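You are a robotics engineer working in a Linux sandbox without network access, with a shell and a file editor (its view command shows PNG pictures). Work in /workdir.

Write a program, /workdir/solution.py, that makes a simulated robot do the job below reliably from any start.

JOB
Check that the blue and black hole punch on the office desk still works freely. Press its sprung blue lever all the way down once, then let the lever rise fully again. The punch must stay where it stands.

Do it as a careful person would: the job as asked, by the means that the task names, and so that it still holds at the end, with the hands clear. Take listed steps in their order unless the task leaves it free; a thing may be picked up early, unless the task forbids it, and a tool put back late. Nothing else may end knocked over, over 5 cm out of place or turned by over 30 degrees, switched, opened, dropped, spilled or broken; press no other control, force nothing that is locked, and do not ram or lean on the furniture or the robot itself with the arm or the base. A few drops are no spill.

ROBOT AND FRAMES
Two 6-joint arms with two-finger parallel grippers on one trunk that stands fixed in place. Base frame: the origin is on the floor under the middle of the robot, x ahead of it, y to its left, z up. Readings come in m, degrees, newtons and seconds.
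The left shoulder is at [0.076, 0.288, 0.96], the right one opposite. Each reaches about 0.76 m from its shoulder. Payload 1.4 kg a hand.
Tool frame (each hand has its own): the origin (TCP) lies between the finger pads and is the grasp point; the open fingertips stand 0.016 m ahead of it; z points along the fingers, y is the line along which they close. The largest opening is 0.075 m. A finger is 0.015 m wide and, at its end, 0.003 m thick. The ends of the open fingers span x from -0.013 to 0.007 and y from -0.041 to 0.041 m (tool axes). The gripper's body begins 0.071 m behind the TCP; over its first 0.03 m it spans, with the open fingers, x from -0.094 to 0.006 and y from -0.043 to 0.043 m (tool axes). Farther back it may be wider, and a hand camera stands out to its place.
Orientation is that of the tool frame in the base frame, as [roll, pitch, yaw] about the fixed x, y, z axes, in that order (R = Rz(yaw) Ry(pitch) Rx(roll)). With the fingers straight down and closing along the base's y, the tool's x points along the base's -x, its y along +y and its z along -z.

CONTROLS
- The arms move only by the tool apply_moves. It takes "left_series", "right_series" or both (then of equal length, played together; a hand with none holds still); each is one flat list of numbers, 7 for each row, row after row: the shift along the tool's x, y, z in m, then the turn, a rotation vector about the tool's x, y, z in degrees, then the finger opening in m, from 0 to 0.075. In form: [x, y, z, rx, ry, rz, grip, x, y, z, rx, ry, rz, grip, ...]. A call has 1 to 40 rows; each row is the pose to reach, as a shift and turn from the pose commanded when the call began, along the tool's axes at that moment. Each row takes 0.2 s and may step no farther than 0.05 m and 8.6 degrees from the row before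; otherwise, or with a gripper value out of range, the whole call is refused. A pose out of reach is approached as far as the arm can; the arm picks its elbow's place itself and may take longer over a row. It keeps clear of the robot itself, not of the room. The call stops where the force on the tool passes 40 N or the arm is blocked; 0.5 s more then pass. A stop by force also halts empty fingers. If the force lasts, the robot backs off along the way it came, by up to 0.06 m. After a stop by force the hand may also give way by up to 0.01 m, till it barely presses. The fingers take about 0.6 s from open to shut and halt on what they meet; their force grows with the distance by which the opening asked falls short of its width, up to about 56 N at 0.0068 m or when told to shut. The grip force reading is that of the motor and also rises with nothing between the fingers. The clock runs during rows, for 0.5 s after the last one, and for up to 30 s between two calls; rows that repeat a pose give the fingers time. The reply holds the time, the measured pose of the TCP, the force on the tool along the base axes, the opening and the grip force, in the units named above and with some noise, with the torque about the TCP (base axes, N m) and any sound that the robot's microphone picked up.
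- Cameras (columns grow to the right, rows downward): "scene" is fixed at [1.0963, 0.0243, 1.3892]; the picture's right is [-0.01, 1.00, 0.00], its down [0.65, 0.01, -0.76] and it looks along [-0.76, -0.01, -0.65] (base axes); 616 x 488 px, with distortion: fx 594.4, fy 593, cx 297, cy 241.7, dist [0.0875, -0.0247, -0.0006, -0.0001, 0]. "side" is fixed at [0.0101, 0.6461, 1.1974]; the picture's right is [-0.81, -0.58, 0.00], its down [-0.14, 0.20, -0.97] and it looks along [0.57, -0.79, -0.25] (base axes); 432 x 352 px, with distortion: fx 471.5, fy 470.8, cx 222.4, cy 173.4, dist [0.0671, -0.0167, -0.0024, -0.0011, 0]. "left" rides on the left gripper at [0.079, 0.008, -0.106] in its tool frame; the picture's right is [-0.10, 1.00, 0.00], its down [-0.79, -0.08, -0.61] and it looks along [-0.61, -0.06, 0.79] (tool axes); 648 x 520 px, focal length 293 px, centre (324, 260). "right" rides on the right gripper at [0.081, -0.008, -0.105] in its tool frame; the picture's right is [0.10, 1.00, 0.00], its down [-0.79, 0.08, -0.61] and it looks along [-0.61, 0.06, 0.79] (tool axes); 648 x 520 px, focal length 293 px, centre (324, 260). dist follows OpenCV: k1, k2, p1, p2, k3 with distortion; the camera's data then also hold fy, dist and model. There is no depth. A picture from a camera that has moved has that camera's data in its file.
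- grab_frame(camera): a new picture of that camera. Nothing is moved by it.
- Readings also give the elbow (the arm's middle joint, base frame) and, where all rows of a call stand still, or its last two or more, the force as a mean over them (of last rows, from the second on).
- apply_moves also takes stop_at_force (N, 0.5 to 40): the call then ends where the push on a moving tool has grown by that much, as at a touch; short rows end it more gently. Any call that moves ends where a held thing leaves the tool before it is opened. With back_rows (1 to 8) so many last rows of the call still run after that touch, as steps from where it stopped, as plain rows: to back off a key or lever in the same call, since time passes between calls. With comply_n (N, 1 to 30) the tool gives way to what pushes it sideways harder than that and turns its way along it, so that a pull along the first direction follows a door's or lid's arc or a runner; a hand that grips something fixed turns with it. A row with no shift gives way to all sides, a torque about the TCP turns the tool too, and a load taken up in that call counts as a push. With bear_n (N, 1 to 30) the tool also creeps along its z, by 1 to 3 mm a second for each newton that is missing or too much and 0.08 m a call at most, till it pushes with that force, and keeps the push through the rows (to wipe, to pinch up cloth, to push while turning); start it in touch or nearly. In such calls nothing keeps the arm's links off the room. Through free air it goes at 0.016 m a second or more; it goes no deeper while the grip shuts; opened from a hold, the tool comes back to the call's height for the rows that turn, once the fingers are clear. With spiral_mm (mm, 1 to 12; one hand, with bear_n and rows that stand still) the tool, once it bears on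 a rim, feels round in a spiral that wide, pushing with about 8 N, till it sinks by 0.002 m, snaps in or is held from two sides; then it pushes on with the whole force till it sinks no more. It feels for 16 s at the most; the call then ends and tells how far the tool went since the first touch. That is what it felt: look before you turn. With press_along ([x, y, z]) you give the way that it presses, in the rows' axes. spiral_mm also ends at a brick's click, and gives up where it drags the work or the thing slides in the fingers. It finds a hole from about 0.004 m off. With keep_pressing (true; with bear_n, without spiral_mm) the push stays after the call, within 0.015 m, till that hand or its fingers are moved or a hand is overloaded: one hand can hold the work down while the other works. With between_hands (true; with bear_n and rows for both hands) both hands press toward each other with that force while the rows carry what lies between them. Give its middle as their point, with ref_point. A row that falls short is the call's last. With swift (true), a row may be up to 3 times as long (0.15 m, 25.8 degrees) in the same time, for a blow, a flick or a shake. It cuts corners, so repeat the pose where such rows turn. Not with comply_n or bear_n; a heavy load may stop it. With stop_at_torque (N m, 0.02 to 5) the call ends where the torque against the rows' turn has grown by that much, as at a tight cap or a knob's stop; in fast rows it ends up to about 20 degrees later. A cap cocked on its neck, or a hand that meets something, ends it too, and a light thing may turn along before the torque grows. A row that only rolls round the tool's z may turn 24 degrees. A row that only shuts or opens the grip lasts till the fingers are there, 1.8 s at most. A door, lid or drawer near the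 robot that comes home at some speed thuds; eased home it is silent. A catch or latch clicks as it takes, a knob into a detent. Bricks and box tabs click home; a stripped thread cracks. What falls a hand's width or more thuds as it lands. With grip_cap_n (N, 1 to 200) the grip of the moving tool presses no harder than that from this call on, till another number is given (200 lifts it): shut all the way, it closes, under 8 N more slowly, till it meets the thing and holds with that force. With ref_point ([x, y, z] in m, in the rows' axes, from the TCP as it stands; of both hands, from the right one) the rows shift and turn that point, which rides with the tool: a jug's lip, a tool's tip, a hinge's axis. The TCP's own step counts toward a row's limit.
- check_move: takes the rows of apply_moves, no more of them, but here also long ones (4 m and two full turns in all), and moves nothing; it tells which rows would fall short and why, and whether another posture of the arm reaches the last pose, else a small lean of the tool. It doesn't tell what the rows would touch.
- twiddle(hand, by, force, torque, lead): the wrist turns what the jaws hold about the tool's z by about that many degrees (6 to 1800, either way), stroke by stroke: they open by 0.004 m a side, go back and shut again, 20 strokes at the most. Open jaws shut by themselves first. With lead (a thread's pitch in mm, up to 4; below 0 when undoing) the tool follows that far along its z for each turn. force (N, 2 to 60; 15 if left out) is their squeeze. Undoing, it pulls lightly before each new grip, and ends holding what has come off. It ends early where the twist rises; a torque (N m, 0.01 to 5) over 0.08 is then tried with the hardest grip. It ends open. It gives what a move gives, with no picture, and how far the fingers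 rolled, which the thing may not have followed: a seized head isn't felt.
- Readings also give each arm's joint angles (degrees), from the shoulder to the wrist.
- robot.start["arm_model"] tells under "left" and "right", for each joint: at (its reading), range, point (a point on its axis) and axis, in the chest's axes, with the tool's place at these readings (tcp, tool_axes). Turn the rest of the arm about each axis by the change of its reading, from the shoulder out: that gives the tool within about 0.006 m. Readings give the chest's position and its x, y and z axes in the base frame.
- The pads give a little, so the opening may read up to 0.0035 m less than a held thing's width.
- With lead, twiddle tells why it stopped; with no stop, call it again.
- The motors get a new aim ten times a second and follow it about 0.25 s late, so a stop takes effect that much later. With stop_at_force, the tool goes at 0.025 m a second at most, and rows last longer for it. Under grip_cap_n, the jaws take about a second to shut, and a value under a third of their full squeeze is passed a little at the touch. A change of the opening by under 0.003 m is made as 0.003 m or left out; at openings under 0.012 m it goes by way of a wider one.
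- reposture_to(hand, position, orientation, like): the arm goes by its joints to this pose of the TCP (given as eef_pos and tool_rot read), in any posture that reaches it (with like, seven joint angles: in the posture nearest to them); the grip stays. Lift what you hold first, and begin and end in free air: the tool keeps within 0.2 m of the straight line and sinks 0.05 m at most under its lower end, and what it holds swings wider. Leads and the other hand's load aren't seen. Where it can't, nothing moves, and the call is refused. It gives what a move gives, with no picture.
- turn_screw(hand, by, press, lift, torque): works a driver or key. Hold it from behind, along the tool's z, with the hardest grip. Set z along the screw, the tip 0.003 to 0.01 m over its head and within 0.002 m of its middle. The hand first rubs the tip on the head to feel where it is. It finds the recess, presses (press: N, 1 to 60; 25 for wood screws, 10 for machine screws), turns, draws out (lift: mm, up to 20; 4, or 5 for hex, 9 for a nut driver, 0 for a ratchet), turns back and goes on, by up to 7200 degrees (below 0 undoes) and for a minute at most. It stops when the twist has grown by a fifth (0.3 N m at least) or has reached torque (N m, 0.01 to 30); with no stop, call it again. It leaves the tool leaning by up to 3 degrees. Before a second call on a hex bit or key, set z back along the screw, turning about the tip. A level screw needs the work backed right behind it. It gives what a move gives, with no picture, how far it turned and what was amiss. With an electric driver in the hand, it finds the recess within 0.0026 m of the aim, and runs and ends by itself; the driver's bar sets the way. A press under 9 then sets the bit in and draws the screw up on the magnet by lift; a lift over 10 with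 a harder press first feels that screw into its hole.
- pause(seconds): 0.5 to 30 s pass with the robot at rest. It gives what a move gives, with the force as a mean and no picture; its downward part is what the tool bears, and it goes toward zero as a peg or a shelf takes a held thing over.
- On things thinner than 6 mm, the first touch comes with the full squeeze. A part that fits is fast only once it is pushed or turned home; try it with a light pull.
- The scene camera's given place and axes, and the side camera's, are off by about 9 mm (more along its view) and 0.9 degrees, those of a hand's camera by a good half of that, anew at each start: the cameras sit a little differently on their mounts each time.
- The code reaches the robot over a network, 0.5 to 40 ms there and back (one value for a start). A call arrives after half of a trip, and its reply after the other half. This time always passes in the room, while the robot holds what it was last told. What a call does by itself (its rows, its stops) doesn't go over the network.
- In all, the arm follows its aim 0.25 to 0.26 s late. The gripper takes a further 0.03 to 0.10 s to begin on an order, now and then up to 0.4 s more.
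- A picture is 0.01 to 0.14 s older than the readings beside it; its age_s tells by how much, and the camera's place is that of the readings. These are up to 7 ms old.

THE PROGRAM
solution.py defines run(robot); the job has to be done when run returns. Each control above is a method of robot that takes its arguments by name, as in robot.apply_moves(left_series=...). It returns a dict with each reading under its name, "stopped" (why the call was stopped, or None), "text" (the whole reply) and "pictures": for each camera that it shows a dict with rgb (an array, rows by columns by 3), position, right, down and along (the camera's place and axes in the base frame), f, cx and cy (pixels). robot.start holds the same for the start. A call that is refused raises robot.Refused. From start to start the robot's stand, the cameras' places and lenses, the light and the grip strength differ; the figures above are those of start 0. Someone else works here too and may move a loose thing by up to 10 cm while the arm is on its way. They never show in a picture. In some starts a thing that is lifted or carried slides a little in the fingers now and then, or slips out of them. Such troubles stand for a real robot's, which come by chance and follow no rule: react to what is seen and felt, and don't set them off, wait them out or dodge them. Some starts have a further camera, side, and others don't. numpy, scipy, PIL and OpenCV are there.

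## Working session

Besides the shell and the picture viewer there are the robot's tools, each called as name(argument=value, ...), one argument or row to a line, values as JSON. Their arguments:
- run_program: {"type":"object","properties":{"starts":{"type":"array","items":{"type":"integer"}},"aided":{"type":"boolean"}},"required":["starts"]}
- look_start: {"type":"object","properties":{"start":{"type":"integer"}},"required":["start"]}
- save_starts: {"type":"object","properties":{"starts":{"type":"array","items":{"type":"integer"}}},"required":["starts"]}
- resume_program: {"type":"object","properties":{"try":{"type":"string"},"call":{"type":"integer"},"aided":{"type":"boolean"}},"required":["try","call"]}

Start 0 reads:
time: 0.0
left_eef_pos: [0.2449, 0.1184, 1.0333]
left_tool_rot: [-179.4, 0.0, 179.8]
left_force: [0.4, 0.5, -0.7]
left_ft_torque: [-0.02, 0.01, 0.0]
left_grip_width: 0.075
left_finger_force: 0.0
left_joint angles: [38.2, 5.2, 0.0, 87.0, 87.5, 89.5, 38.0]
left_elbow: [0.0941, 0.273, 1.2231]
right_eef_pos: [0.2664, -0.0781, 1.0281]
right_tool_rot: [179.1, 1.5, 180.0]
right_force: [1.8, -0.7, 0.6]
right_ft_torque: [0.01, -0.02, 0.01]
right_grip_width: 0.075
right_finger_force: 0.1
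right_joint angles: [41.7, 13.3, 0.0, 78.4, 86.6, 90.3, 41.7]
right_elbow: [0.12, -0.246, 1.217]
chest position: [0.0, -0.0001, 0.9601]
chest axes: [[1.0, 0.0, 0.0], [0.0, 1.0, 0.0], [0.0, 0.0, 1.0]]
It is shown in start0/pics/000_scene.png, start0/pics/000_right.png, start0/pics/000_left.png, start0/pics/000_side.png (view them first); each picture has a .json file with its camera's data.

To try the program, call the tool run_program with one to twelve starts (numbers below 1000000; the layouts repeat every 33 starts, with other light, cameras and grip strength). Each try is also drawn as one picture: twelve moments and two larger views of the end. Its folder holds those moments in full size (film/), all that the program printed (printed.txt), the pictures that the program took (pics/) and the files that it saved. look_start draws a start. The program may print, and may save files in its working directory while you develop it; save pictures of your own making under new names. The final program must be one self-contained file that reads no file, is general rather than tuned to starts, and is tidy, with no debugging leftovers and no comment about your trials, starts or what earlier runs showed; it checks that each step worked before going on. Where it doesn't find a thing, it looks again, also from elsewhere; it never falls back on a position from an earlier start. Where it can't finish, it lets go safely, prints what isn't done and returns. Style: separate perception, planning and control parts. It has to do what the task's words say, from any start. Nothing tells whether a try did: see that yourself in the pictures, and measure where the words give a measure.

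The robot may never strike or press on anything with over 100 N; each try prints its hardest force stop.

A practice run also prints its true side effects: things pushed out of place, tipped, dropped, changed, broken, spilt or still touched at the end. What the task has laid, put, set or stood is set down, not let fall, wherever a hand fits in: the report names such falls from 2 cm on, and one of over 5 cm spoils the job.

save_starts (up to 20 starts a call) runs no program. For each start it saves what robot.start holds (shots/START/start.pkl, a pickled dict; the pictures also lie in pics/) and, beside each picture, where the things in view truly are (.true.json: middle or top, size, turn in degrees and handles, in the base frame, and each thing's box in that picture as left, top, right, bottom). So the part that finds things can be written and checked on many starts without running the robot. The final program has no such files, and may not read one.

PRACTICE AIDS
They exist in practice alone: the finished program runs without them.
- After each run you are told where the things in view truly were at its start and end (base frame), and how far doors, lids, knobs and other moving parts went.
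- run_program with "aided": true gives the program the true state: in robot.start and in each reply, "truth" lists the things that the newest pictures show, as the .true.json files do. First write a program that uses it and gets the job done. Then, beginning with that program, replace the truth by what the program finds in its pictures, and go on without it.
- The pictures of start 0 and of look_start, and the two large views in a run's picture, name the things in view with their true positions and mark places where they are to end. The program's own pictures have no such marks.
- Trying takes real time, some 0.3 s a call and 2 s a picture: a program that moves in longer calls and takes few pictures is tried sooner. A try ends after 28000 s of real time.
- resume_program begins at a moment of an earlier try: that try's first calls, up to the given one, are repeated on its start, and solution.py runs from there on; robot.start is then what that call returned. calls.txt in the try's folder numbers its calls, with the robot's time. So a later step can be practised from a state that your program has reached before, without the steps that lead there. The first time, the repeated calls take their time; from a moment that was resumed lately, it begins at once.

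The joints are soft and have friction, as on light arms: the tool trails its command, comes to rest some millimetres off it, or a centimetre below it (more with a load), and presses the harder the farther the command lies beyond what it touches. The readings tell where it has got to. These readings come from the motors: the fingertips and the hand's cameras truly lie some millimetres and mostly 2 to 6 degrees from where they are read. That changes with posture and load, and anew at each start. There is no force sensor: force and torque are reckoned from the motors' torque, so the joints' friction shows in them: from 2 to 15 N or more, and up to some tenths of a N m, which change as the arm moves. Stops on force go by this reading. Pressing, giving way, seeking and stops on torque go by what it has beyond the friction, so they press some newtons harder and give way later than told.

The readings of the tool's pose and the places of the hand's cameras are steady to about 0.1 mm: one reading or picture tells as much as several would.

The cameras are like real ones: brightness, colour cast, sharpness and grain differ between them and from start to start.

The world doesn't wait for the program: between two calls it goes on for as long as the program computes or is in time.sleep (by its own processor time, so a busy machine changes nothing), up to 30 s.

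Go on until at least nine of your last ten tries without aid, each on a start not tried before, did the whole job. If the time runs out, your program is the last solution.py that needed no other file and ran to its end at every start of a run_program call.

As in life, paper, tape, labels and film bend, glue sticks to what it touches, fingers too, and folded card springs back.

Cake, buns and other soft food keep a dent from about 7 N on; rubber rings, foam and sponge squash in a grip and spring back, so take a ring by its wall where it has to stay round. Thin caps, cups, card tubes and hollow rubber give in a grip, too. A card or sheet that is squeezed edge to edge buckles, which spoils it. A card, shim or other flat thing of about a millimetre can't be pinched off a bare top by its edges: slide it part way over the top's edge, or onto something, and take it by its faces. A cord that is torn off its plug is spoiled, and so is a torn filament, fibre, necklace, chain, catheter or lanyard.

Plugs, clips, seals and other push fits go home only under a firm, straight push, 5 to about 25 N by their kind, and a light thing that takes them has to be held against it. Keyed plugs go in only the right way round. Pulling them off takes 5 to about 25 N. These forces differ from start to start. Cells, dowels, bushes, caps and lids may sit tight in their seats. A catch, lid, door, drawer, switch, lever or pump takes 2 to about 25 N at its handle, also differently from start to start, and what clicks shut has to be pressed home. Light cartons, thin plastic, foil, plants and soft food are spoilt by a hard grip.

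```bash
cd /workdir; ls -laR . | head -50; cat start0/pics/*.json
```

```text
.:
total 16
drwxr-xr-x  4 agent agent 4096 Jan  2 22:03 .
drwxr-xr-x 22 root  root  4096 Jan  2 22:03 ..
drwxr-xr-x  2 agent agent 4096 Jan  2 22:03 pics
drwxr-xr-x  3 agent agent 4096 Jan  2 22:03 start0

./pics:
total 8
drwxr-xr-x 2 agent agent 4096 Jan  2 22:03 .
drwxr-xr-x 4 agent agent 4096 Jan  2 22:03 ..

./start0:
total 12
drwxr-xr-x 3 agent agent 4096 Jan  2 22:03 .
drwxr-xr-x 4 agent agent 4096 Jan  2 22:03 ..
drwxr-xr-x 2 agent agent 4096 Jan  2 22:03 pics

./start0/pics:
total 1444
drwxr-xr-x 2 agent agent   4096 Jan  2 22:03 .
drwxr-xr-x 3 agent agent   4096 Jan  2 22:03 ..
-rw-r--r-- 1 agent agent    196 Jan  1  1970 000_left.json
-rw-r--r-- 1 agent agent 404892 Jan  1  1970 000_left.png
-rw-r--r-- 1 agent agent    197 Jan  1  1970 000_right.json
-rw-r--r-- 1 agent agent 472614 Jan  1  1970 000_right.png
-rw-r--r-- 1 agent agent    278 Jan  1  1970 000_scene.json
-rw-r--r-- 1 agent agent 348440 Jan  1  1970 000_scene.png
-rw-r--r-- 1 agent agent    276 Jan  1  1970 000_side.json
-rw-r--r-- 1 agent agent 218381 Jan  1  1970 000_side.png
{"position": [0.1671, 0.1265, 1.1401], "right": [0.1, 0.9949, -0.011], "down": [0.7864, -0.0723, 0.6135], "along": [0.6096, -0.0701, -0.7896], "f": 292.7, "cx": 324.0, "cy": 260.0, "age_s": 0.089}{"position": [0.1826, -0.0867, 1.1314], "right": [-0.0996, 0.9949, 0.0125], "down": [0.7701, 0.0693, 0.6341], "along": [0.63, 0.0727, -0.7732], "f": 292.7, "cx": 324.0, "cy": 260.0, "age_s": 0.095}{"position": [1.0963, 0.0243, 1.3892], "right": [-0.0133, 0.9999, 0.0], "down": [0.6528, 0.0087, -0.7575], "along": [-0.7575, -0.0101, -0.6528], "f": 594.4, "cx": 297.0, "cy": 241.7, "fy": 593.0, "dist": [0.0875, -0.0247, -0.0006, -0.0001, 0], "model": "radial",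 "age_s": 0.097}{"position": [0.0101, 0.6461, 1.1974], "right": [-0.8123, -0.5832, 0.0], "down": [-0.1436, 0.2, -0.9692], "along": [0.5652, -0.7873, -0.2462], "f": 471.5, "cx": 222.4, "cy": 173.4, "fy": 470.8, "dist": [0.0671, -0.0167, -0.0024, -0.0011, 0], "model": "radial", "age_s": 0.107}
```

View /workdir/start0/pics/000_scene.png

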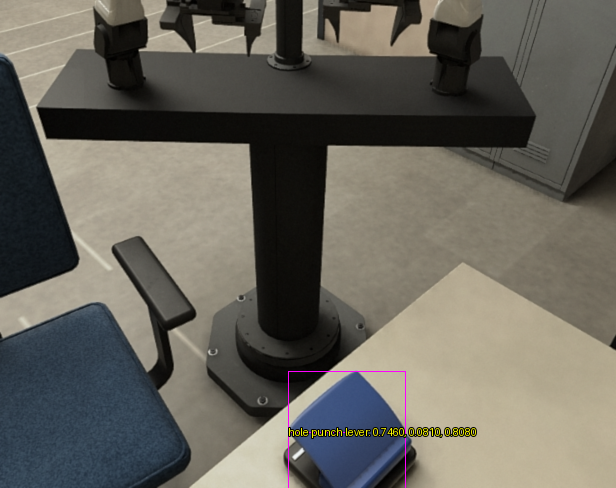

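View /workdir/start0/pics/000_right.png

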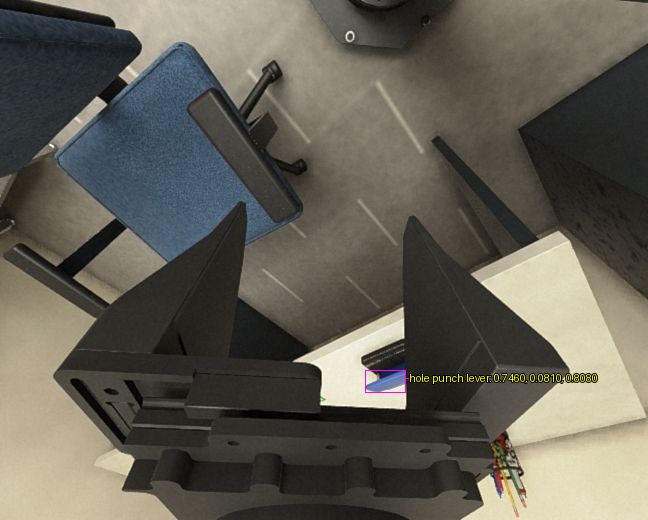

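View /workdir/start0/pics/000_left.png

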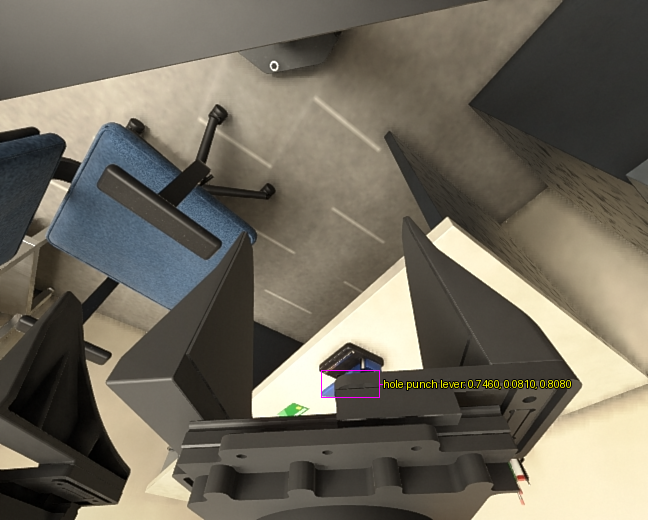

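View /workdir/start0/pics/000_side.png

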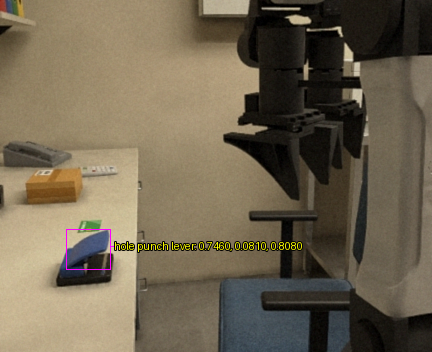

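save_starts(
  starts=[0,1,2,3,4,5,6,7,8,9,10,11,12,13,14,15,16,17,18,19],
)

```text
shots/0: start.pkl, pics/000_scene.true.json, pics/000_right.true.json, pics/000_left.true.json, pics/000_side.true.json
shots/1: start.pkl, pics/000_scene.true.json, pics/000_right.true.json, pics/000_left.true.json, pics/000_side.true.json
shots/2: start.pkl, pics/000_scene.true.json, pics/000_right.true.json, pics/000_left.true.json, pics/000_side.true.json
shots/3: start.pkl, pics/000_scene.true.json, pics/000_right.true.json, pics/000_left.true.json, pics/000_side.true.json
shots/4: start.pkl, pics/000_scene.true.json, pics/000_right.true.json, pics/000_left.true.json, pics/000_side.true.json
shots/5: start.pkl, pics/000_scene.true.json, pics/000_right.true.json, pics/000_left.true.json, pics/000_side.true.json
shots/6: start.pkl, pics/000_scene.true.json, pics/000_right.true.json, pics/000_left.true.json, pics/000_side.true.json
shots/7: start.pkl, pics/000_scene.true.json, pics/000_right.true.json, pics/000_left.true.json, pics/000_side.true.json
shots/8: start.pkl, pics/000_scene.true.json, pics/000_right.true.json, pics/000_left.true.json, pics/000_side.true.json
shots/9: start.pkl, pics/000_scene.true.json, pics/000_right.true.json, pics/000_left.true.json, pics/000_side.true.json
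shots/10: start.pkl, pics/000_scene.true.json, pics/000_right.true.json, pics/000_left.true.json, pics/000_side.true.json
shots/11: start.pkl, pics/000_scene.true.json, pics/000_right.true.json, pics/000_left.true.json, pics/000_side.true.json
shots/12: start.pkl, pics/000_scene.true.json, pics/000_right.true.json, pics/000_left.true.json, pics/000_side.true.json
shots/13: start.pkl, pics/000_scene.true.json, pics/000_right.true.json, pics/000_left.true.json, pics/000_side.true.json
shots/14: start.pkl, pics/000_scene.true.json, pics/000_right.true.json, pics/000_left.true.json, pics/000_side.true.json
shots/15: start.pkl, pics/000_scene.true.json, pics/000_right.true.json, pics/000_left.true.json, pics/000_side.true.json
shots/16: start.pkl, pics/000_scene.true.json, pics/000_right.true.json, pics/000_left.true.json, pics/000_side.true.json
shots/17: start.pkl, pics/000_scene.true.json, pics/000_right.true.json, pics/000_left.true.json, pics/000_side.true.json
shots/18: start.pkl, pics/000_scene.true.json, pics/000_right.true.json, pics/000_left.true.json, pics/000_side.true.json
shots/19: start.pkl, pics/000_scene.true.json, pics/000_right.true.json, pics/000_left.true.json, pics/000_side.true.json
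```

```bash
cd /workdir; ls -R shots | head -40; nproc; python3 -c "import cv2, scipy, numpy; print(cv2.__version__, scipy.__version__, numpy.__version__)"
```

```text
shots:
0
1
10
11
12
13
14
15
16
17
18
19
2
3
4
5
6
7
8
9

shots/0:
pics
start.pkl

shots/0/pics:
000_left.json
000_left.png
000_left.true.json
000_right.json
000_right.png
000_right.true.json
000_scene.json
000_scene.png
000_scene.true.json
000_side.json
000_side.png
000_side.true.json

2
4.12.0 1.16.1 2.3.5
```

save_starts(
  starts=[20,21,22,23,24,25,26,27,28,29,30,31,32],
)

```text
shots/20: start.pkl, pics/000_scene.true.json, pics/000_right.true.json, pics/000_left.true.json, pics/000_side.true.json
shots/21: start.pkl, pics/000_scene.true.json, pics/000_right.true.json, pics/000_left.true.json, pics/000_side.true.json
shots/22: start.pkl, pics/000_scene.true.json, pics/000_right.true.json, pics/000_left.true.json, pics/000_side.true.json
shots/23: start.pkl, pics/000_scene.true.json, pics/000_right.true.json, pics/000_left.true.json, pics/000_side.true.json
shots/24: start.pkl, pics/000_scene.true.json, pics/000_right.true.json, pics/000_left.true.json, pics/000_side.true.json
shots/25: start.pkl, pics/000_scene.true.json, pics/000_right.true.json, pics/000_left.true.json, pics/000_side.true.json
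shots/26: start.pkl, pics/000_scene.true.json, pics/000_right.true.json, pics/000_left.true.json, pics/000_side.true.json
shots/27: start.pkl, pics/000_scene.true.json, pics/000_right.true.json, pics/000_left.true.json, pics/000_side.true.json
shots/28: start.pkl, pics/000_scene.true.json, pics/000_right.true.json, pics/000_left.true.json, pics/000_side.true.json
shots/29: start.pkl, pics/000_scene.true.json, pics/000_right.true.json, pics/000_left.true.json, pics/000_side.true.json
shots/30: start.pkl, pics/000_scene.true.json, pics/000_right.true.json, pics/000_left.true.json, pics/000_side.true.json
shots/31: start.pkl, pics/000_scene.true.json, pics/000_right.true.json, pics/000_left.true.json, pics/000_side.true.json
shots/32: start.pkl, pics/000_scene.true.json, pics/000_right.true.json, pics/000_left.true.json, pics/000_side.true.json
```

```bash
cd /workdir; cat shots/0/pics/*.true.json; echo; python3 -c "
import pickle
s=pickle.load(open('shots/0/start.pkl','rb'))
for k,v in s.items():
    if k=='pictures':
        for c,p in v.items(): print(c,{a:(b if a!='rgb' else b.shape) for a,b in p.items()})
    else: print(k,v)
"
```

```text
{"time_s": 0.0, "things": [{"name": "hole punch lever", "centre": [0.746, 0.081, 0.808], "handles": [[0.727, 0.062, 0.822]], "moves": "turns", "axis": [0.71, -0.71, 0.0], "pivot": [0.773, 0.109, 0.784], "now": -0.0, "shut_open": [0.0, 16.0], "box": [321, 370, 379, 397]}]}{"time_s": 0.0, "things": [{"name": "hole punch lever", "centre": [0.746, 0.081, 0.808], "handles": [[0.727, 0.062, 0.822]], "moves": "turns", "axis": [0.71, -0.71, 0.0], "pivot": [0.773, 0.109, 0.784], "now": -0.0, "shut_open": [0.0, 16.0], "box": [365, 370, 405, 392]}]}{"time_s": 0.0, "things": [{"name": "hole punch lever", "centre": [0.746, 0.081, 0.808], "handles":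 [[0.727, 0.062, 0.822]], "moves": "turns", "axis": [0.71, -0.71, 0.0], "pivot": [0.773, 0.109, 0.784], "now": -0.0, "shut_open": [0.0, 16.0], "box": [288, 371, 405, 494]}]}{"time_s": 0.0, "things": [{"name": "hole punch lever", "centre": [0.746, 0.081, 0.808], "handles": [[0.727, 0.062, 0.822]], "moves": "turns", "axis": [0.71, -0.71, 0.0], "pivot": [0.773, 0.109, 0.784], "now": -0.0, "shut_open": [0.0, 16.0], "box": [66, 229, 110, 269]}]}
stopped None
text time: 0.0
left_eef_pos: [0.2449, 0.1184, 1.0333]
left_tool_rot: [-179.4, 0.0, 179.8]
left_force: [0.4, 0.5, -0.7]
left_ft_torque: [-0.02, 0.01, 0.0]
left_grip_width: 0.075
left_finger_force: 0.0
left_joint angles: [38.2, 5.2, 0.0, 87.0, 87.5, 89.5, 38.0]
left_elbow: [0.0941, 0.273, 1.2231]
right_eef_pos: [0.2664, -0.0781, 1.0281]
right_tool_rot: [179.1, 1.5, 180.0]
right_force: [1.8, -0.7, 0.6]
right_ft_torque: [0.01, -0.02, 0.01]
right_grip_width: 0.075
right_finger_force: 0.1
right_joint angles: [41.7, 13.3, 0.0, 78.4, 86.6, 90.3, 41.7]
right_elbow: [0.12, -0.246, 1.217]
chest position: [0.0, -0.0001, 0.9601]
chest axes: [[1.0, 0.0, 0.0], [0.0, 1.0, 0.0], [0.0, 0.0, 1.0]]
time 0.0
left_eef_pos [0.2449, 0.1184, 1.0333]
left_tool_rot [-179.4, 0.0, 179.8]
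left_force [0.4, 0.5, -0.7]
left_ft_torque [-0.02, 0.01, 0.0]
left_grip_width 0.075
left_finger_force 0.0
left_joint angles [38.2, 5.2, 0.0, 87.0, 87.5, 89.5, 38.0]
left_elbow [0.0941, 0.273, 1.2231]
right_eef_pos [0.2664, -0.0781, 1.0281]
right_tool_rot [179.1, 1.5, 180.0]
right_force [1.8, -0.7, 0.6]
right_ft_torque [0.01, -0.02, 0.01]
right_grip_width 0.075
right_finger_force 0.1
right_joint angles [41.7, 13.3, 0.0, 78.4, 86.6, 90.3, 41.7]
right_elbow [0.12, -0.246, 1.217]
chest position [0.0, -0.0001, 0.9601]
chest axes [[1.0, 0.0, 0.0], [0.0, 1.0, 0.0], [0.0, 0.0, 1.0]]
scene {'position': array([1.0963, 0.0243, 1.3892]), 'right': array([-0.0133,  0.9999,  0.    ]), 'down': array([ 0.6528,  0.0087, -0.7575]), 'along': array([-0.7575, -0.0101, -0.6528]), 'f': 594.4, 'cx': 297.0, 'cy': 241.7, 'fy': 593.0, 'dist': array([ 0.0875, -0.0247, -0.0006, -0.0001,  0.    ]), 'model': 'radial', 'age_s': 0.097, 'rgb': (488, 616, 3)}
right {'position': array([ 0.1826, -0.0867,  1.1314]), 'right': array([-0.0996,  0.9949,  0.0125]), 'down': array([0.7701, 0.0693, 0.6341]), 'along': array([ 0.63  ,  0.0727, -0.7732]), 'f': 292.7, 'cx': 324.0, 'cy': 260.0, 'age_s': 0.095, 'rgb': (520, 648, 3)}
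left {'position': array([0.1671, 0.1265, 1.1401]), 'right': array([ 0.1   ,  0.9949, -0.011 ]), 'down': array([ 0.7864, -0.0723,  0.6135]), 'along': array([ 0.6096, -0.0701, -0.7896]), 'f': 292.7, 'cx': 324.0, 'cy': 260.0, 'age_s': 0.089, 'rgb': (520, 648, 3)}
side {'position': array([0.0101, 0.6461, 1.1974]), 'right': array([-0.8123, -0.5832,  0.    ]), 'down': array([-0.1436,  0.2   , -0.9692]), 'along': array([ 0.5652, -0.7873, -0.2462]), 'f': 471.5, 'cx': 222.4, 'cy': 173.4, 'fy': 470.8, 'dist': array([ 0.0671, -0.0167, -0.0024, -0.0011,  0.    ]), 'model': 'radial', 'age_s': 0.107, 'rgb': (352, 432, 3)}
arm_model {'left': {'at': [38.18, 5.16, 0.0, 87.01, 87.48, 89.52, 37.98], 'range': [[-148.0, 173.0], [-88.0, 118.0], [0.0, 0.0], [2.0, 175.0], [-88.0, 88.0], [2.0, 178.0], [-118.0, 118.0]], 'point': [[0.06, 0.3, -0.0409], [0.0757, 0.2876, 0.0], [0.0757, 0.2876, 0.0], [0.0944, 0.2729, 0.2629], [0.2886, 0.1202, 0.3136], [0.32, 0.0955, 0.2398], [0.289, 0.1196, 0.2043]], 'axis': [[0.0, 0.0, -1.0], [0.6181, 0.7861, 0.0], [0.0, 0.0, 0.0], [0.6181, 0.7861, 0.0], [0.6181, 0.7861, 0.0], [0.7861, -0.6181, 0.006], [0.0005, 0.0104, 0.9999]], 'slides': [False, False, False, False, False, False, False], 'tcp': [0.2449, 0.1184, 0.0733], 'tool_axes': [[-1.0, 0.0034, 0.0005], [0.0034, 0.9999, -0.0104], [-0.0005, -0.0104, -0.9999]]}, 'right': {'at': [41.72, 13.34, 0.0, 78.38, 86.58, 90.29, 41.66], 'range': [[-148.0, 173.0], [-88.0, 118.0], [0.0, 0.0], [2.0, 175.0], [-88.0, 88.0], [2.0, 178.0], [-118.0, 118.0]], 'point': [[0.06, -0.3, -0.0409], [0.0749, -0.2867, 0.0], [0.0749, -0.2867, 0.0], [0.1204, -0.2461, 0.2569], [0.3045, -0.082, 0.3095], [0.3356, -0.0543, 0.2367], [0.3071, -0.08, 0.2003]], 'axis': [[0.0, 0.0, 1.0], [-0.6655, 0.7464, 0.0], [0.0, 0.0, 0.0], [-0.6655, 0.7464, 0.0],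 [-0.6655, 0.7464, 0.0], [-0.7461, -0.6652, -0.0297], [0.0255, 0.016, -0.9995]], 'slides': [False, False, False, False, False, False, False], 'tcp': [0.2664, -0.0779, 0.0682], 'tool_axes': [[-0.9997, -0.0008, -0.0255], [-0.0012, 0.9999, 0.016], [0.0255, 0.016, -0.9995]]}}
```

```bash
cd /workdir; cat > sheet.py <<'E'
import pickle, json, glob, cv2, numpy as np, os
for i in range(33):
    s=pickle.load(open(f'shots/{i}/start.pkl','rb'))
    t=None
    vis=[]
    for c in s['pictures']:
        j=json.load(open(f'shots/{i}/pics/000_{c}.true.json'))
        if j['things']:
            t=j['things']; vis.append(c)
    p=s['pictures']['scene']
    print(i,vis,[(x['name'][:16],x.get('centre'),x.get('handles'),x.get('axis'),x.get('pivot'),x.get('shut_open')) for x in t] if t else None, np.round(p['position'],2), p['rgb'].shape)
for cam in ['scene','side','left','right']:
  for part in range(3):
    tiles=[]
    for i in range(part*12,min(33,part*12+12)):
        s=pickle.load(open(f'shots/{i}/start.pkl','rb'))
        if cam in s['pictures']:
            im=s['pictures'][cam]['rgb'][:,:,::-1].copy()
            j=json.load(open(f'shots/{i}/pics/000_{cam}.true.json'))
            for x in j['things']:
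                b=x['box']; cv2.rectangle(im,(b[0],b[1]),(b[2],b[3]),(255,0,255),1)
            im=cv2.resize(im,(480,380),interpolation=cv2.INTER_AREA)
        else: im=np.zeros((380,480,3),np.uint8)
        cv2.putText(im,str(i),(5,25),0,0.9,(0,255,255),2)
        tiles.append(im)
    while len(tiles)<12: tiles.append(np.zeros((380,480,3),np.uint8))
    cv2.imwrite(f'pics/sheet_{cam}_{part}.png',np.vstack([np.hstack(tiles[r*4:r*4+4]) for r in range(3)]))
E
python3 sheet.py
```

```text
0 ['scene', 'right', 'left', 'side'] [('hole punch lever', [0.746, 0.081, 0.808], [[0.727, 0.062, 0.822]], [0.71, -0.71, 0.0], [0.773, 0.109, 0.784], [0.0, 16.0])] [1.1  0.02 1.39] (488, 616, 3)
1 ['scene', 'right', 'left', 'side'] [('hole punch lever', [0.675, 0.011, 0.808], [[0.656, -0.008, 0.822]], [0.71, -0.71, 0.0], [0.703, 0.038, 0.784], [0.0, 16.0]), ('safe ok key', [0.283, 0.512, 1.016], [[0.281, 0.51, 1.016]], [0.71, 0.71, 0.0], None, [0.0, 0.003]), ('safe nine key', [0.283, 0.512, 1.044], [[0.281, 0.51, 1.044]], [0.71, 0.71, 0.0], None, [0.0, 0.003]), ('safe six key', [0.283, 0.512, 1.072], [[0.281, 0.51, 1.072]], [0.71, 0.71, 0.0], None, [0.0, 0.003]), ('safe three key', [0.283, 0.512, 1.1], [[0.281, 0.51, 1.1]], [0.71, 0.71, 0.0], None, [0.0, 0.003]), ('safe zero key', [0.263, 0.532, 1.016], [[0.261, 0.53, 1.016]], [0.71, 0.71, 0.0], None, [0.0, 0.003]), ('safe eight key', [0.263, 0.532, 1.044], [[0.261, 0.53, 1.044]], [0.71, 0.71, 0.0], None, [0.0, 0.003]), ('safe five key', [0.263, 0.532, 1.072], [[0.261, 0.53, 1.072]], [0.71, 0.71, 0.0], None, [0.0, 0.003]), ('safe two key', [0.263, 0.532, 1.1], [[0.261, 0.53, 1.1]], [0.71, 0.71, 0.0], None, [0.0, 0.003]), ('safe clear key', [0.243, 0.552, 1.016], [[0.241, 0.55, 1.016]], [0.71, 0.71, 0.0], None, [0.0, 0.003]), ('safe seven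 key', [0.243, 0.552, 1.044], [[0.241, 0.55, 1.044]], [0.71, 0.71, 0.0], None, [0.0, 0.003]), ('safe four key', [0.243, 0.552, 1.072], [[0.241, 0.55, 1.072]], [0.71, 0.71, 0.0], None, [0.0, 0.003]), ('safe one key', [0.243, 0.552, 1.1], [[0.241, 0.55, 1.1]], [0.71, 0.71, 0.0], None, [0.0, 0.003])] [ 1.05 -0.05  1.34] (488, 616, 3)
2 ['scene', 'right', 'left', 'side'] [('hole punch lever', [0.71, 0.046, 0.808], [[0.692, 0.027, 0.822]], [0.71, -0.71, 0.0], [0.738, 0.073, 0.784], [0.0, 16.0]), ('safe ok key', [0.318, 0.547, 1.016], [[0.316, 0.545, 1.016]], [0.71, 0.71, 0.0], None, [0.0, 0.003]), ('safe nine key', [0.318, 0.547, 1.044], [[0.316, 0.545, 1.044]], [0.71, 0.71, 0.0], None, [0.0, 0.003]), ('safe six key', [0.318, 0.547, 1.072], [[0.316, 0.545, 1.072]], [0.71, 0.71, 0.0], None, [0.0, 0.003]), ('safe three key', [0.318, 0.547, 1.1], [[0.316, 0.545, 1.1]], [0.71, 0.71, 0.0], None, [0.0, 0.003]), ('safe zero key', [0.299, 0.567, 1.016], [[0.296, 0.565, 1.016]], [0.71, 0.71, 0.0], None, [0.0, 0.003]), ('safe eight key', [0.299, 0.567, 1.044], [[0.296, 0.565, 1.044]], [0.71, 0.71, 0.0], None, [0.0, 0.003]), ('safe five key', [0.299, 0.567, 1.072], [[0.296, 0.565, 1.072]], [0.71, 0.71, 0.0], None, [0.0, 0.003]), ('safe two key', [0.299, 0.567, 1.1], [[0.296, 0.565, 1.1]], [0.71, 0.71, 0.0], None, [0.0, 0.003]), ('safe clear key', [0.279, 0.587, 1.016], [[0.276, 0.585, 1.016]], [0.71, 0.71, 0.0], None, [0.0, 0.003]), ('safe seven key', [0.279, 0.587, 1.044], [[0.276, 0.585, 1.044]], [0.71, 0.71, 0.0], None, [0.0, 0.003]), ('safe four key', [0.279, 0.587, 1.072], [[0.276, 0.585, 1.072]], [0.71, 0.71, 0.0], None, [0.0, 0.003]), ('safe one key', [0.279, 0.587, 1.1], [[0.276, 0.585, 1.1]], [0.71, 0.71, 0.0], None, [0.0, 0.003])] [0.26 0.44 1.58] (488, 616, 3)
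3 ['scene', 'right', 'left', 'side'] [('hole punch lever', [0.746, 0.081, 0.808], [[0.727, 0.063, 0.822]], [0.71, -0.71, 0.0], [0.773, 0.109, 0.784], [0.0, 16.0])] [ 1.1  -0.15  1.33] (488, 616, 3)
4 ['scene', 'right', 'left', 'side'] [('hole punch lever', [0.675, 0.011, 0.808], [[0.656, -0.008, 0.822]], [0.71, -0.71, 0.0], [0.703, 0.038, 0.784], [0.0, 16.0])] [ 1.05 -0.02  1.34] (488, 616, 3)
5 ['scene', 'right', 'left', 'side'] [('hole punch lever', [0.71, 0.046, 0.808], [[0.692, 0.027, 0.822]], [0.71, -0.71, 0.0], [0.738, 0.074, 0.784], [0.0, 16.0]), ('safe ok key', [0.318, 0.548, 1.016], [[0.316, 0.545, 1.016]], [0.71, 0.71, 0.0], None, [0.0, 0.003]), ('safe nine key', [0.318, 0.548, 1.044], [[0.316, 0.545, 1.044]], [0.71, 0.71, 0.0], None, [0.0, 0.003]), ('safe six key', [0.318, 0.548, 1.072], [[0.316, 0.545, 1.072]], [0.71, 0.71, 0.0], None, [0.0, 0.003]), ('safe three key', [0.318, 0.548, 1.1], [[0.316, 0.545, 1.1]], [0.71, 0.71, 0.0], None, [0.0, 0.003])] [1.09 0.13 1.32] (488, 616, 3)
6 ['scene', 'right', 'left', 'side'] [('hole punch lever', [0.746, 0.081, 0.808], [[0.727, 0.062, 0.822]], [0.71, -0.71, 0.0], [0.773, 0.109, 0.784], [0.0, 16.0])] [1.05 0.21 1.43] (488, 616, 3)
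7 ['scene', 'right', 'left', 'side'] [('hole punch lever', [0.675, 0.011, 0.808], [[0.656, -0.008, 0.822]], [0.71, -0.71, 0.0], [0.703, 0.038, 0.784], [0.0, 16.0]), ('safe ok key', [0.283, 0.512, 1.016], [[0.281, 0.51, 1.016]], [0.71, 0.71, 0.0], None, [0.0, 0.003]), ('safe nine key', [0.283, 0.512, 1.044], [[0.281, 0.51, 1.044]], [0.71, 0.71, 0.0], None, [0.0, 0.003]), ('safe six key', [0.283, 0.512, 1.072], [[0.281, 0.51, 1.072]], [0.71, 0.71, 0.0], None, [0.0, 0.003]), ('safe three key', [0.283, 0.512, 1.1], [[0.281, 0.51, 1.1]], [0.71, 0.71, 0.0], None, [0.0, 0.003]), ('hole punch', [0.682, 0.018, 0.769], None, None, None, None)] [ 1.05 -0.1   1.35] (488, 616, 3)
8 ['scene', 'right', 'left', 'side'] [('hole punch lever', [0.71, 0.046, 0.808], [[0.692, 0.027, 0.822]], [0.71, -0.71, 0.0], [0.738, 0.073, 0.784], [0.0, 16.0]), ('safe ok key', [0.318, 0.547, 1.016], [[0.316, 0.545, 1.016]], [0.71, 0.71, 0.0], None, [0.0, 0.003]), ('safe nine key', [0.318, 0.547, 1.044], [[0.316, 0.545, 1.044]], [0.71, 0.71, 0.0], None, [0.0, 0.003]), ('safe six key', [0.318, 0.547, 1.072], [[0.316, 0.545, 1.072]], [0.71, 0.71, 0.0], None, [0.0, 0.003]), ('safe three key', [0.318, 0.547, 1.1], [[0.316, 0.545, 1.1]], [0.71, 0.71, 0.0], None, [0.0, 0.003]), ('safe zero key', [0.299, 0.567, 1.016], [[0.296, 0.565, 1.016]], [0.71, 0.71, 0.0], None, [0.0, 0.003]), ('safe two key', [0.299, 0.567, 1.1], [[0.296, 0.565, 1.1]], [0.71, 0.71, 0.0], None, [0.0, 0.003]), ('safe four key', [0.279, 0.587, 1.072], [[0.276, 0.585, 1.072]], [0.71, 0.71, 0.0], None, [0.0, 0.003])] [1.06 0.2  1.36] (488, 616, 3)
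9 ['scene', 'right', 'left', 'side'] [('hole punch lever', [0.746, 0.081, 0.808], [[0.727, 0.062, 0.822]], [0.71, -0.71, 0.0], [0.773, 0.109, 0.784], [0.0, 16.0])] [0.05 0.41 1.52] (488, 616, 3)
10 ['scene', 'right', 'left', 'side'] [('hole punch lever', [0.675, 0.01, 0.808], [[0.656, -0.008, 0.822]], [0.71, -0.71, 0.0], [0.703, 0.038, 0.784], [0.0, 16.0]), ('hole punch', [0.682, 0.018, 0.769], None, None, None, None)] [ 0.69 -0.34  1.56] (488, 616, 3)
11 ['scene', 'right', 'left', 'side'] [('hole punch lever', [0.71, 0.046, 0.808], [[0.692, 0.027, 0.822]], [0.71, -0.71, 0.0], [0.738, 0.074, 0.784], [0.0, 16.0]), ('safe ok key', [0.318, 0.548, 1.016], [[0.316, 0.545, 1.016]], [0.71, 0.71, 0.0], None, [0.0, 0.003]), ('safe nine key', [0.318, 0.548, 1.044], [[0.316, 0.545, 1.044]], [0.71, 0.71, 0.0], None, [0.0, 0.003]), ('safe six key', [0.318, 0.548, 1.072], [[0.316, 0.545, 1.072]], [0.71, 0.71, 0.0], None, [0.0, 0.003]), ('safe three key', [0.318, 0.548, 1.1], [[0.316, 0.545, 1.1]], [0.71, 0.71, 0.0], None, [0.0, 0.003]), ('safe zero key', [0.298, 0.567, 1.016], [[0.296, 0.565, 1.016]], [0.71, 0.71, 0.0], None, [0.0, 0.003]), ('safe eight key', [0.298, 0.567, 1.044], [[0.296, 0.565, 1.044]], [0.71, 0.71, 0.0], None, [0.0, 0.003]), ('safe five key', [0.298, 0.567, 1.072], [[0.296, 0.565, 1.072]], [0.71, 0.71, 0.0], None, [0.0, 0.003]), ('safe two key', [0.298, 0.567, 1.1], [[0.296, 0.565, 1.1]], [0.71, 0.71, 0.0], None, [0.0, 0.003])] [ 1.07 -0.02  1.37] (488, 616, 3)
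12 ['scene', 'right', 'left', 'side'] [('hole punch lever', [0.746, 0.081, 0.808], [[0.727, 0.063, 0.822]], [0.71, -0.71, 0.0], [0.773, 0.109, 0.784], [0.0, 16.0]), ('safe ok key', [0.353, 0.583, 1.016], [[0.351, 0.581, 1.016]], [0.71, 0.71, 0.0], None, [0.0, 0.003]), ('safe nine key', [0.353, 0.583, 1.044], [[0.351, 0.581, 1.044]], [0.71, 0.71, 0.0], None, [0.0, 0.003]), ('safe six key', [0.353, 0.583, 1.072], [[0.351, 0.581, 1.072]], [0.71, 0.71, 0.0], None, [0.0, 0.003]), ('safe three key', [0.353, 0.583, 1.1], [[0.351, 0.581, 1.1]], [0.71, 0.71, 0.0], None, [0.0, 0.003]), ('safe zero key', [0.334, 0.603, 1.016], [[0.331, 0.6, 1.016]], [0.71, 0.71, 0.0], None, [0.0, 0.003]), ('safe eight key', [0.334, 0.603, 1.044], [[0.331, 0.6, 1.044]], [0.71, 0.71, 0.0], None, [0.0, 0.003])] [1.01 0.18 1.48] (488, 616, 3)
13 ['scene', 'right', 'left', 'side'] [('hole punch lever', [0.675, 0.011, 0.808], [[0.656, -0.008, 0.822]], [0.71, -0.71, 0.0], [0.703, 0.038, 0.784], [0.0, 16.0]), ('hole punch', [0.682, 0.018, 0.769], None, None, None, None)] [ 0.85 -0.28  1.49] (488, 616, 3)
14 ['scene', 'right', 'left', 'side'] [('hole punch lever', [0.71, 0.046, 0.808], [[0.692, 0.027, 0.822]], [0.71, -0.71, 0.0], [0.738, 0.073, 0.784], [0.0, 16.0])] [1.31 0.05 1.64] (488, 616, 3)
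15 ['scene', 'right', 'left', 'side'] [('hole punch lever', [0.746, 0.081, 0.808], [[0.727, 0.062, 0.822]], [0.71, -0.71, 0.0], [0.773, 0.109, 0.784], [0.0, 16.0]), ('safe ok key', [0.354, 0.583, 1.016], [[0.351, 0.581, 1.016]], [0.71, 0.71, 0.0], None, [0.0, 0.003]), ('safe nine key', [0.354, 0.583, 1.044], [[0.351, 0.581, 1.044]], [0.71, 0.71, 0.0], None, [0.0, 0.003]), ('safe six key', [0.354, 0.583, 1.072], [[0.351, 0.581, 1.072]], [0.71, 0.71, 0.0], None, [0.0, 0.003]), ('safe three key', [0.354, 0.583, 1.1], [[0.351, 0.581, 1.1]], [0.71, 0.71, 0.0], None, [0.0, 0.003])] [1.29 0.19 1.7 ] (488, 616, 3)
16 ['scene', 'right', 'left', 'side'] [('hole punch lever', [0.675, 0.011, 0.808], [[0.656, -0.008, 0.822]], [0.71, -0.71, 0.0], [0.703, 0.038, 0.784], [0.0, 16.0]), ('safe ok key', [0.283, 0.512, 1.016], [[0.281, 0.51, 1.016]], [0.71, 0.71, 0.0], None, [0.0, 0.003]), ('safe nine key', [0.283, 0.512, 1.044], [[0.281, 0.51, 1.044]], [0.71, 0.71, 0.0], None, [0.0, 0.003]), ('safe six key', [0.283, 0.512, 1.072], [[0.281, 0.51, 1.072]], [0.71, 0.71, 0.0], None, [0.0, 0.003]), ('safe three key', [0.283, 0.512, 1.1], [[0.281, 0.51, 1.1]], [0.71, 0.71, 0.0], None, [0.0, 0.003]), ('safe zero key', [0.263, 0.532, 1.016], [[0.261, 0.53, 1.016]], [0.71, 0.71, 0.0], None, [0.0, 0.003]), ('safe eight key', [0.263, 0.532, 1.044], [[0.261, 0.53, 1.044]], [0.71, 0.71, 0.0], None, [0.0, 0.003]), ('safe five key', [0.263, 0.532, 1.072], [[0.261, 0.53, 1.072]], [0.71, 0.71, 0.0], None, [0.0, 0.003]), ('safe two key', [0.263, 0.532, 1.1], [[0.261, 0.53, 1.1]], [0.71, 0.71, 0.0], None, [0.0, 0.003]), ('safe clear key', [0.243, 0.552, 1.016], [[0.241, 0.55, 1.016]], [0.71, 0.71, 0.0], None, [0.0, 0.003]), ('safe seven key', [0.243, 0.552, 1.044], [[0.241, 0.55, 1.044]], [0.71, 0.71, 0.0],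 None, [0.0, 0.003]), ('safe four key', [0.243, 0.552, 1.072], [[0.241, 0.55, 1.072]], [0.71, 0.71, 0.0], None, [0.0, 0.003]), ('hole punch', [0.682, 0.018, 0.769], None, None, None, None), ('safe one key', [0.243, 0.552, 1.1], [[0.241, 0.55, 1.1]], [0.71, 0.71, 0.0], None, [0.0, 0.003])] [ 1.   -0.06  1.41] (488, 616, 3)
17 ['scene', 'right', 'left', 'side'] [('hole punch lever', [0.71, 0.046, 0.808], [[0.692, 0.027, 0.822]], [0.71, -0.71, 0.0], [0.738, 0.073, 0.784], [0.0, 16.0])] [0.13 0.46 1.52] (488, 616, 3)
18 ['scene', 'right', 'left', 'side'] [('hole punch lever', [0.675, 0.011, 0.808], [[0.656, -0.008, 0.822]], [0.71, -0.71, 0.0], [0.703, 0.038, 0.784], [0.0, 16.0]), ('safe ok key', [0.283, 0.512, 1.016], [[0.281, 0.51, 1.016]], [0.71, 0.71, 0.0], None, [0.0, 0.003]), ('safe nine key', [0.283, 0.512, 1.044], [[0.281, 0.51, 1.044]], [0.71, 0.71, 0.0], None, [0.0, 0.003]), ('safe six key', [0.283, 0.512, 1.072], [[0.281, 0.51, 1.072]], [0.71, 0.71, 0.0], None, [0.0, 0.003]), ('safe three key', [0.283, 0.512, 1.1], [[0.281, 0.51, 1.1]], [0.71, 0.71, 0.0], None, [0.0, 0.003]), ('safe zero key', [0.263, 0.532, 1.016], [[0.261, 0.53, 1.016]], [0.71, 0.71, 0.0], None, [0.0, 0.003]), ('safe eight key', [0.263, 0.532, 1.044], [[0.261, 0.53, 1.044]], [0.71, 0.71, 0.0], None, [0.0, 0.003]), ('safe five key', [0.263, 0.532, 1.072], [[0.261, 0.53, 1.072]], [0.71, 0.71, 0.0], None, [0.0, 0.003]), ('safe two key', [0.263, 0.532, 1.1], [[0.261, 0.53, 1.1]], [0.71, 0.71, 0.0], None, [0.0, 0.003]), ('safe clear key', [0.243, 0.552, 1.016], [[0.241, 0.55, 1.016]], [0.71, 0.71, 0.0], None, [0.0, 0.003]), ('safe seven key', [0.243, 0.552, 1.044], [[0.241, 0.55, 1.044]], [0.71, 0.71, 0.0], None, [0.0, 0.003]), ('safe four key', [0.243, 0.552, 1.072], [[0.241, 0.55, 1.072]], [0.71, 0.71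, 0.0], None, [0.0, 0.003]), ('hole punch', [0.682, 0.018, 0.769], None, None, None, None), ('safe one key', [0.243, 0.552, 1.1], [[0.241, 0.55, 1.1]], [0.71, 0.71, 0.0], None, [0.0, 0.003])] [0.92 0.19 1.47] (488, 616, 3)
19 ['scene', 'right', 'left', 'side'] [('hole punch lever', [0.71, 0.046, 0.808], [[0.692, 0.027, 0.822]], [0.71, -0.71, 0.0], [0.738, 0.074, 0.784], [0.0, 16.0])] [1.07 0.23 1.32] (488, 616, 3)
20 ['scene', 'right', 'left', 'side'] [('hole punch lever', [0.71, 0.046, 0.808], [[0.692, 0.027, 0.822]], [0.71, -0.71, 0.0], [0.738, 0.074, 0.784], [0.0, 16.0]), ('safe ok key', [0.318, 0.548, 1.016], [[0.316, 0.545, 1.016]], [0.71, 0.71, 0.0], None, [0.0, 0.003]), ('safe nine key', [0.318, 0.548, 1.044], [[0.316, 0.545, 1.044]], [0.71, 0.71, 0.0], None, [0.0, 0.003]), ('safe six key', [0.318, 0.548, 1.072], [[0.316, 0.545, 1.072]], [0.71, 0.71, 0.0], None, [0.0, 0.003]), ('safe three key', [0.318, 0.548, 1.1], [[0.316, 0.545, 1.1]], [0.71, 0.71, 0.0], None, [0.0, 0.003])] [1.04 0.2  1.38] (488, 616, 3)
21 ['scene', 'right', 'left', 'side'] [('hole punch lever', [0.71, 0.046, 0.808], [[0.692, 0.027, 0.822]], [0.71, -0.71, 0.0], [0.738, 0.073, 0.784], [0.0, 16.0])] [1.   0.07 1.47] (488, 616, 3)
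22 ['scene', 'right', 'left', 'side'] [('hole punch lever', [0.71, 0.046, 0.808], [[0.692, 0.027, 0.822]], [0.71, -0.71, 0.0], [0.738, 0.073, 0.784], [0.0, 16.0]), ('safe ok key', [0.318, 0.547, 1.016], [[0.316, 0.545, 1.016]], [0.71, 0.71, 0.0], None, [0.0, 0.003]), ('safe nine key', [0.318, 0.547, 1.044], [[0.316, 0.545, 1.044]], [0.71, 0.71, 0.0], None, [0.0, 0.003]), ('safe six key', [0.318, 0.547, 1.072], [[0.316, 0.545, 1.072]], [0.71, 0.71, 0.0], None, [0.0, 0.003]), ('safe three key', [0.318, 0.547, 1.1], [[0.316, 0.545, 1.1]], [0.71, 0.71, 0.0], None, [0.0, 0.003])] [1.01 0.11 1.44] (488, 616, 3)
23 ['scene', 'right', 'left', 'side'] [('hole punch lever', [0.71, 0.046, 0.808], [[0.692, 0.027, 0.822]], [0.71, -0.71, 0.0], [0.738, 0.073, 0.784], [0.0, 16.0])] [ 0.74 -0.39  1.53] (488, 616, 3)
24 ['scene', 'right', 'left', 'side'] [('hole punch lever', [0.71, 0.046, 0.808], [[0.692, 0.027, 0.822]], [0.71, -0.71, 0.0], [0.738, 0.073, 0.784], [0.0, 16.0]), ('safe ok key', [0.318, 0.547, 1.016], [[0.316, 0.545, 1.016]], [0.71, 0.71, 0.0], None, [0.0, 0.003]), ('safe nine key', [0.318, 0.547, 1.044], [[0.316, 0.545, 1.044]], [0.71, 0.71, 0.0], None, [0.0, 0.003]), ('safe six key', [0.318, 0.547, 1.072], [[0.316, 0.545, 1.072]], [0.71, 0.71, 0.0], None, [0.0, 0.003]), ('safe three key', [0.318, 0.547, 1.1], [[0.316, 0.545, 1.1]], [0.71, 0.71, 0.0], None, [0.0, 0.003]), ('safe zero key', [0.299, 0.567, 1.016], [[0.296, 0.565, 1.016]], [0.71, 0.71, 0.0], None, [0.0, 0.003]), ('safe eight key', [0.299, 0.567, 1.044], [[0.296, 0.565, 1.044]], [0.71, 0.71, 0.0], None, [0.0, 0.003]), ('safe five key', [0.299, 0.567, 1.072], [[0.296, 0.565, 1.072]], [0.71, 0.71, 0.0], None, [0.0, 0.003]), ('safe two key', [0.299, 0.567, 1.1], [[0.296, 0.565, 1.1]], [0.71, 0.71, 0.0], None, [0.0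, 0.003]), ('safe clear key', [0.279, 0.587, 1.016], [[0.276, 0.585, 1.016]], [0.71, 0.71, 0.0], None, [0.0, 0.003])] [0.94 0.18 1.5 ] (488, 616, 3)
25 ['scene', 'right', 'left', 'side'] [('hole punch lever', [0.71, 0.046, 0.808], [[0.692, 0.027, 0.822]], [0.71, -0.71, 0.0], [0.738, 0.073, 0.784], [0.0, 16.0]), ('safe six key', [0.318, 0.547, 1.072], [[0.316, 0.545, 1.072]], [0.71, 0.71, 0.0], None, [0.0, 0.003])] [ 1.02 -0.11  1.41] (488, 616, 3)
26 ['scene', 'right', 'left', 'side'] [('hole punch lever', [0.71, 0.046, 0.808], [[0.692, 0.027, 0.822]], [0.71, -0.71, 0.0], [0.738, 0.073, 0.784], [0.0, 16.0])] [0.7  0.44 1.54] (488, 616, 3)
27 ['scene', 'right', 'left', 'side'] [('hole punch lever', [0.71, 0.046, 0.808], [[0.692, 0.027, 0.822]], [0.71, -0.71, 0.0], [0.738, 0.073, 0.784], [0.0, 16.0]), ('safe ok key', [0.318, 0.547, 1.016], [[0.316, 0.545, 1.016]], [0.71, 0.71, 0.0], None, [0.0, 0.003]), ('safe nine key', [0.318, 0.547, 1.044], [[0.316, 0.545, 1.044]], [0.71, 0.71, 0.0], None, [0.0, 0.003]), ('safe six key', [0.318, 0.547, 1.072], [[0.316, 0.545, 1.072]], [0.71, 0.71, 0.0], None, [0.0, 0.003])] [ 1.32 -0.34  1.52] (488, 616, 3)
28 ['scene', 'right', 'left', 'side'] [('hole punch lever', [0.71, 0.046, 0.808], [[0.692, 0.027, 0.822]], [0.71, -0.71, 0.0], [0.738, 0.074, 0.784], [0.0, 16.0]), ('safe ok key', [0.318, 0.548, 1.016], [[0.316, 0.545, 1.016]], [0.71, 0.71, 0.0], None, [0.0, 0.003]), ('safe nine key', [0.318, 0.548, 1.044], [[0.316, 0.545, 1.044]], [0.71, 0.71, 0.0], None, [0.0, 0.003]), ('safe six key', [0.318, 0.548, 1.072], [[0.316, 0.545, 1.072]], [0.71, 0.71, 0.0], None, [0.0, 0.003]), ('safe three key', [0.318, 0.548, 1.1], [[0.316, 0.545, 1.1]], [0.71, 0.71, 0.0], None, [0.0, 0.003]), ('safe zero key', [0.298, 0.567, 1.016], [[0.296, 0.565, 1.016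]], [0.71, 0.71, 0.0], None, [0.0, 0.003]), ('safe eight key', [0.298, 0.567, 1.044], [[0.296, 0.565, 1.044]], [0.71, 0.71, 0.0], None, [0.0, 0.003]), ('safe five key', [0.298, 0.567, 1.072], [[0.296, 0.565, 1.072]], [0.71, 0.71, 0.0], None, [0.0, 0.003]), ('safe two key', [0.298, 0.567, 1.1], [[0.296, 0.565, 1.1]], [0.71, 0.71, 0.0], None, [0.0, 0.003])] [0.94 0.23 1.49] (488, 616, 3)
29 ['scene', 'right', 'left', 'side'] [('hole punch lever', [0.71, 0.046, 0.808], [[0.692, 0.027, 0.822]], [0.71, -0.71, 0.0], [0.738, 0.074, 0.784], [0.0, 16.0]), ('safe ok key', [0.318, 0.548, 1.016], [[0.316, 0.545, 1.016]], [0.71, 0.71, 0.0], None, [0.0, 0.003]), ('safe nine key', [0.318, 0.548, 1.044], [[0.316, 0.545, 1.044]], [0.71, 0.71, 0.0], None, [0.0, 0.003]), ('safe six key', [0.318, 0.548, 1.072], [[0.316, 0.545, 1.072]], [0.71, 0.71, 0.0], None, [0.0, 0.003]), ('safe three key', [0.318, 0.548, 1.1], [[0.316, 0.545, 1.1]], [0.71, 0.71, 0.0], None, [0.0, 0.003])] [ 1.35 -0.16  1.56] (488, 616, 3)
30 ['scene', 'right', 'left', 'side'] [('hole punch lever', [0.71, 0.046, 0.808], [[0.692, 0.027, 0.822]], [0.71, -0.71, 0.0], [0.738, 0.073, 0.784], [0.0, 16.0]), ('safe ok key', [0.318, 0.547, 1.016], [[0.316, 0.545, 1.016]], [0.71, 0.71, 0.0], None, [0.0, 0.003]), ('safe nine key', [0.318, 0.547, 1.044], [[0.316, 0.545, 1.044]], [0.71, 0.71, 0.0], None, [0.0, 0.003]), ('safe six key', [0.318, 0.547, 1.072], [[0.316, 0.545, 1.072]], [0.71, 0.71, 0.0], None, [0.0, 0.003]), ('safe three key', [0.318, 0.547, 1.1], [[0.316, 0.545, 1.1]], [0.71, 0.71, 0.0], None, [0.0, 0.003]), ('safe zero key', [0.299, 0.567, 1.016], [[0.296, 0.565, 1.016]], [0.71, 0.71, 0.0], None, [0.0, 0.003]), ('safe eight key', [0.299, 0.567, 1.044], [[0.296, 0.565, 1.044]], [0.71, 0.71, 0.0], None, [0.0, 0.003]), ('safe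 five key', [0.299, 0.567, 1.072], [[0.296, 0.565, 1.072]], [0.71, 0.71, 0.0], None, [0.0, 0.003]), ('safe two key', [0.299, 0.567, 1.1], [[0.296, 0.565, 1.1]], [0.71, 0.71, 0.0], None, [0.0, 0.003]), ('safe clear key', [0.279, 0.587, 1.016], [[0.276, 0.585, 1.016]], [0.71, 0.71, 0.0], None, [0.0, 0.003]), ('safe seven key', [0.279, 0.587, 1.044], [[0.276, 0.585, 1.044]], [0.71, 0.71, 0.0], None, [0.0, 0.003]), ('safe four key', [0.279, 0.587, 1.072], [[0.276, 0.585, 1.072]], [0.71, 0.71, 0.0], None, [0.0, 0.003]), ('safe one key', [0.279, 0.587, 1.1], [[0.276, 0.585, 1.1]], [0.71, 0.71, 0.0], None, [0.0, 0.003])] [1.05 0.1  1.4 ] (488, 616, 3)
31 ['scene', 'right', 'left', 'side'] [('hole punch lever', [0.71, 0.046, 0.808], [[0.692, 0.027, 0.822]], [0.71, -0.71, 0.0], [0.738, 0.074, 0.784], [0.0, 16.0]), ('safe ok key', [0.318, 0.548, 1.016], [[0.316, 0.545, 1.016]], [0.71, 0.71, 0.0], None, [0.0, 0.003]), ('safe nine key', [0.318, 0.548, 1.044], [[0.316, 0.545, 1.044]], [0.71, 0.71, 0.0], None, [0.0, 0.003]), ('safe six key', [0.318, 0.548, 1.072], [[0.316, 0.545, 1.072]], [0.71, 0.71, 0.0], None, [0.0, 0.003]), ('safe zero key', [0.298, 0.567, 1.016], [[0.296, 0.565, 1.016]], [0.71, 0.71, 0.0], None, [0.0, 0.003]), ('safe eight key', [0.298, 0.567, 1.044], [[0.296, 0.565, 1.044]], [0.71, 0.71, 0.0], None, [0.0, 0.003]), ('safe seven key', [0.279, 0.587, 1.044], [[0.276, 0.585, 1.044]], [0.71, 0.71, 0.0], None, [0.0, 0.003])] [ 0.2  -0.35  1.59] (488, 616, 3)
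32 ['scene', 'right', 'left', 'side'] [('hole punch lever', [0.71, 0.046, 0.808], [[0.692, 0.027, 0.822]], [0.71, -0.71, 0.0], [0.738, 0.073, 0.784], [0.0, 16.0]), ('safe ok key', [0.318, 0.547, 1.016], [[0.316, 0.545, 1.016]], [0.71, 0.71, 0.0], None, [0.0, 0.003]), ('safe nine key', [0.318, 0.547, 1.044], [[0.316, 0.545, 1.044]], [0.71, 0.71, 0.0], None, [0.0, 0.003]), ('safe six key', [0.318, 0.547, 1.072], [[0.316, 0.545, 1.072]], [0.71, 0.71, 0.0], None, [0.0, 0.003]), ('safe three key', [0.318, 0.547, 1.1], [[0.316, 0.545, 1.1]], [0.71, 0.71, 0.0], None, [0.0, 0.003])] [ 0.96 -0.09  1.5 ] (488, 616, 3)Traceback (most recent call last):
  File "/workdir/sheet.py", line 21, in <module>
    b=x['box']; cv2.rectangle(im,(b[0],b[1]),(b[2],b[3]),(255,0,255),1)
      ~^^^^^^^
KeyError: 'box'
```

View /workdir/pics/sheet_scene_0.png

```text
The path /workdir/pics/sheet_scene_0.png does not exist. Please provide a valid path.
```

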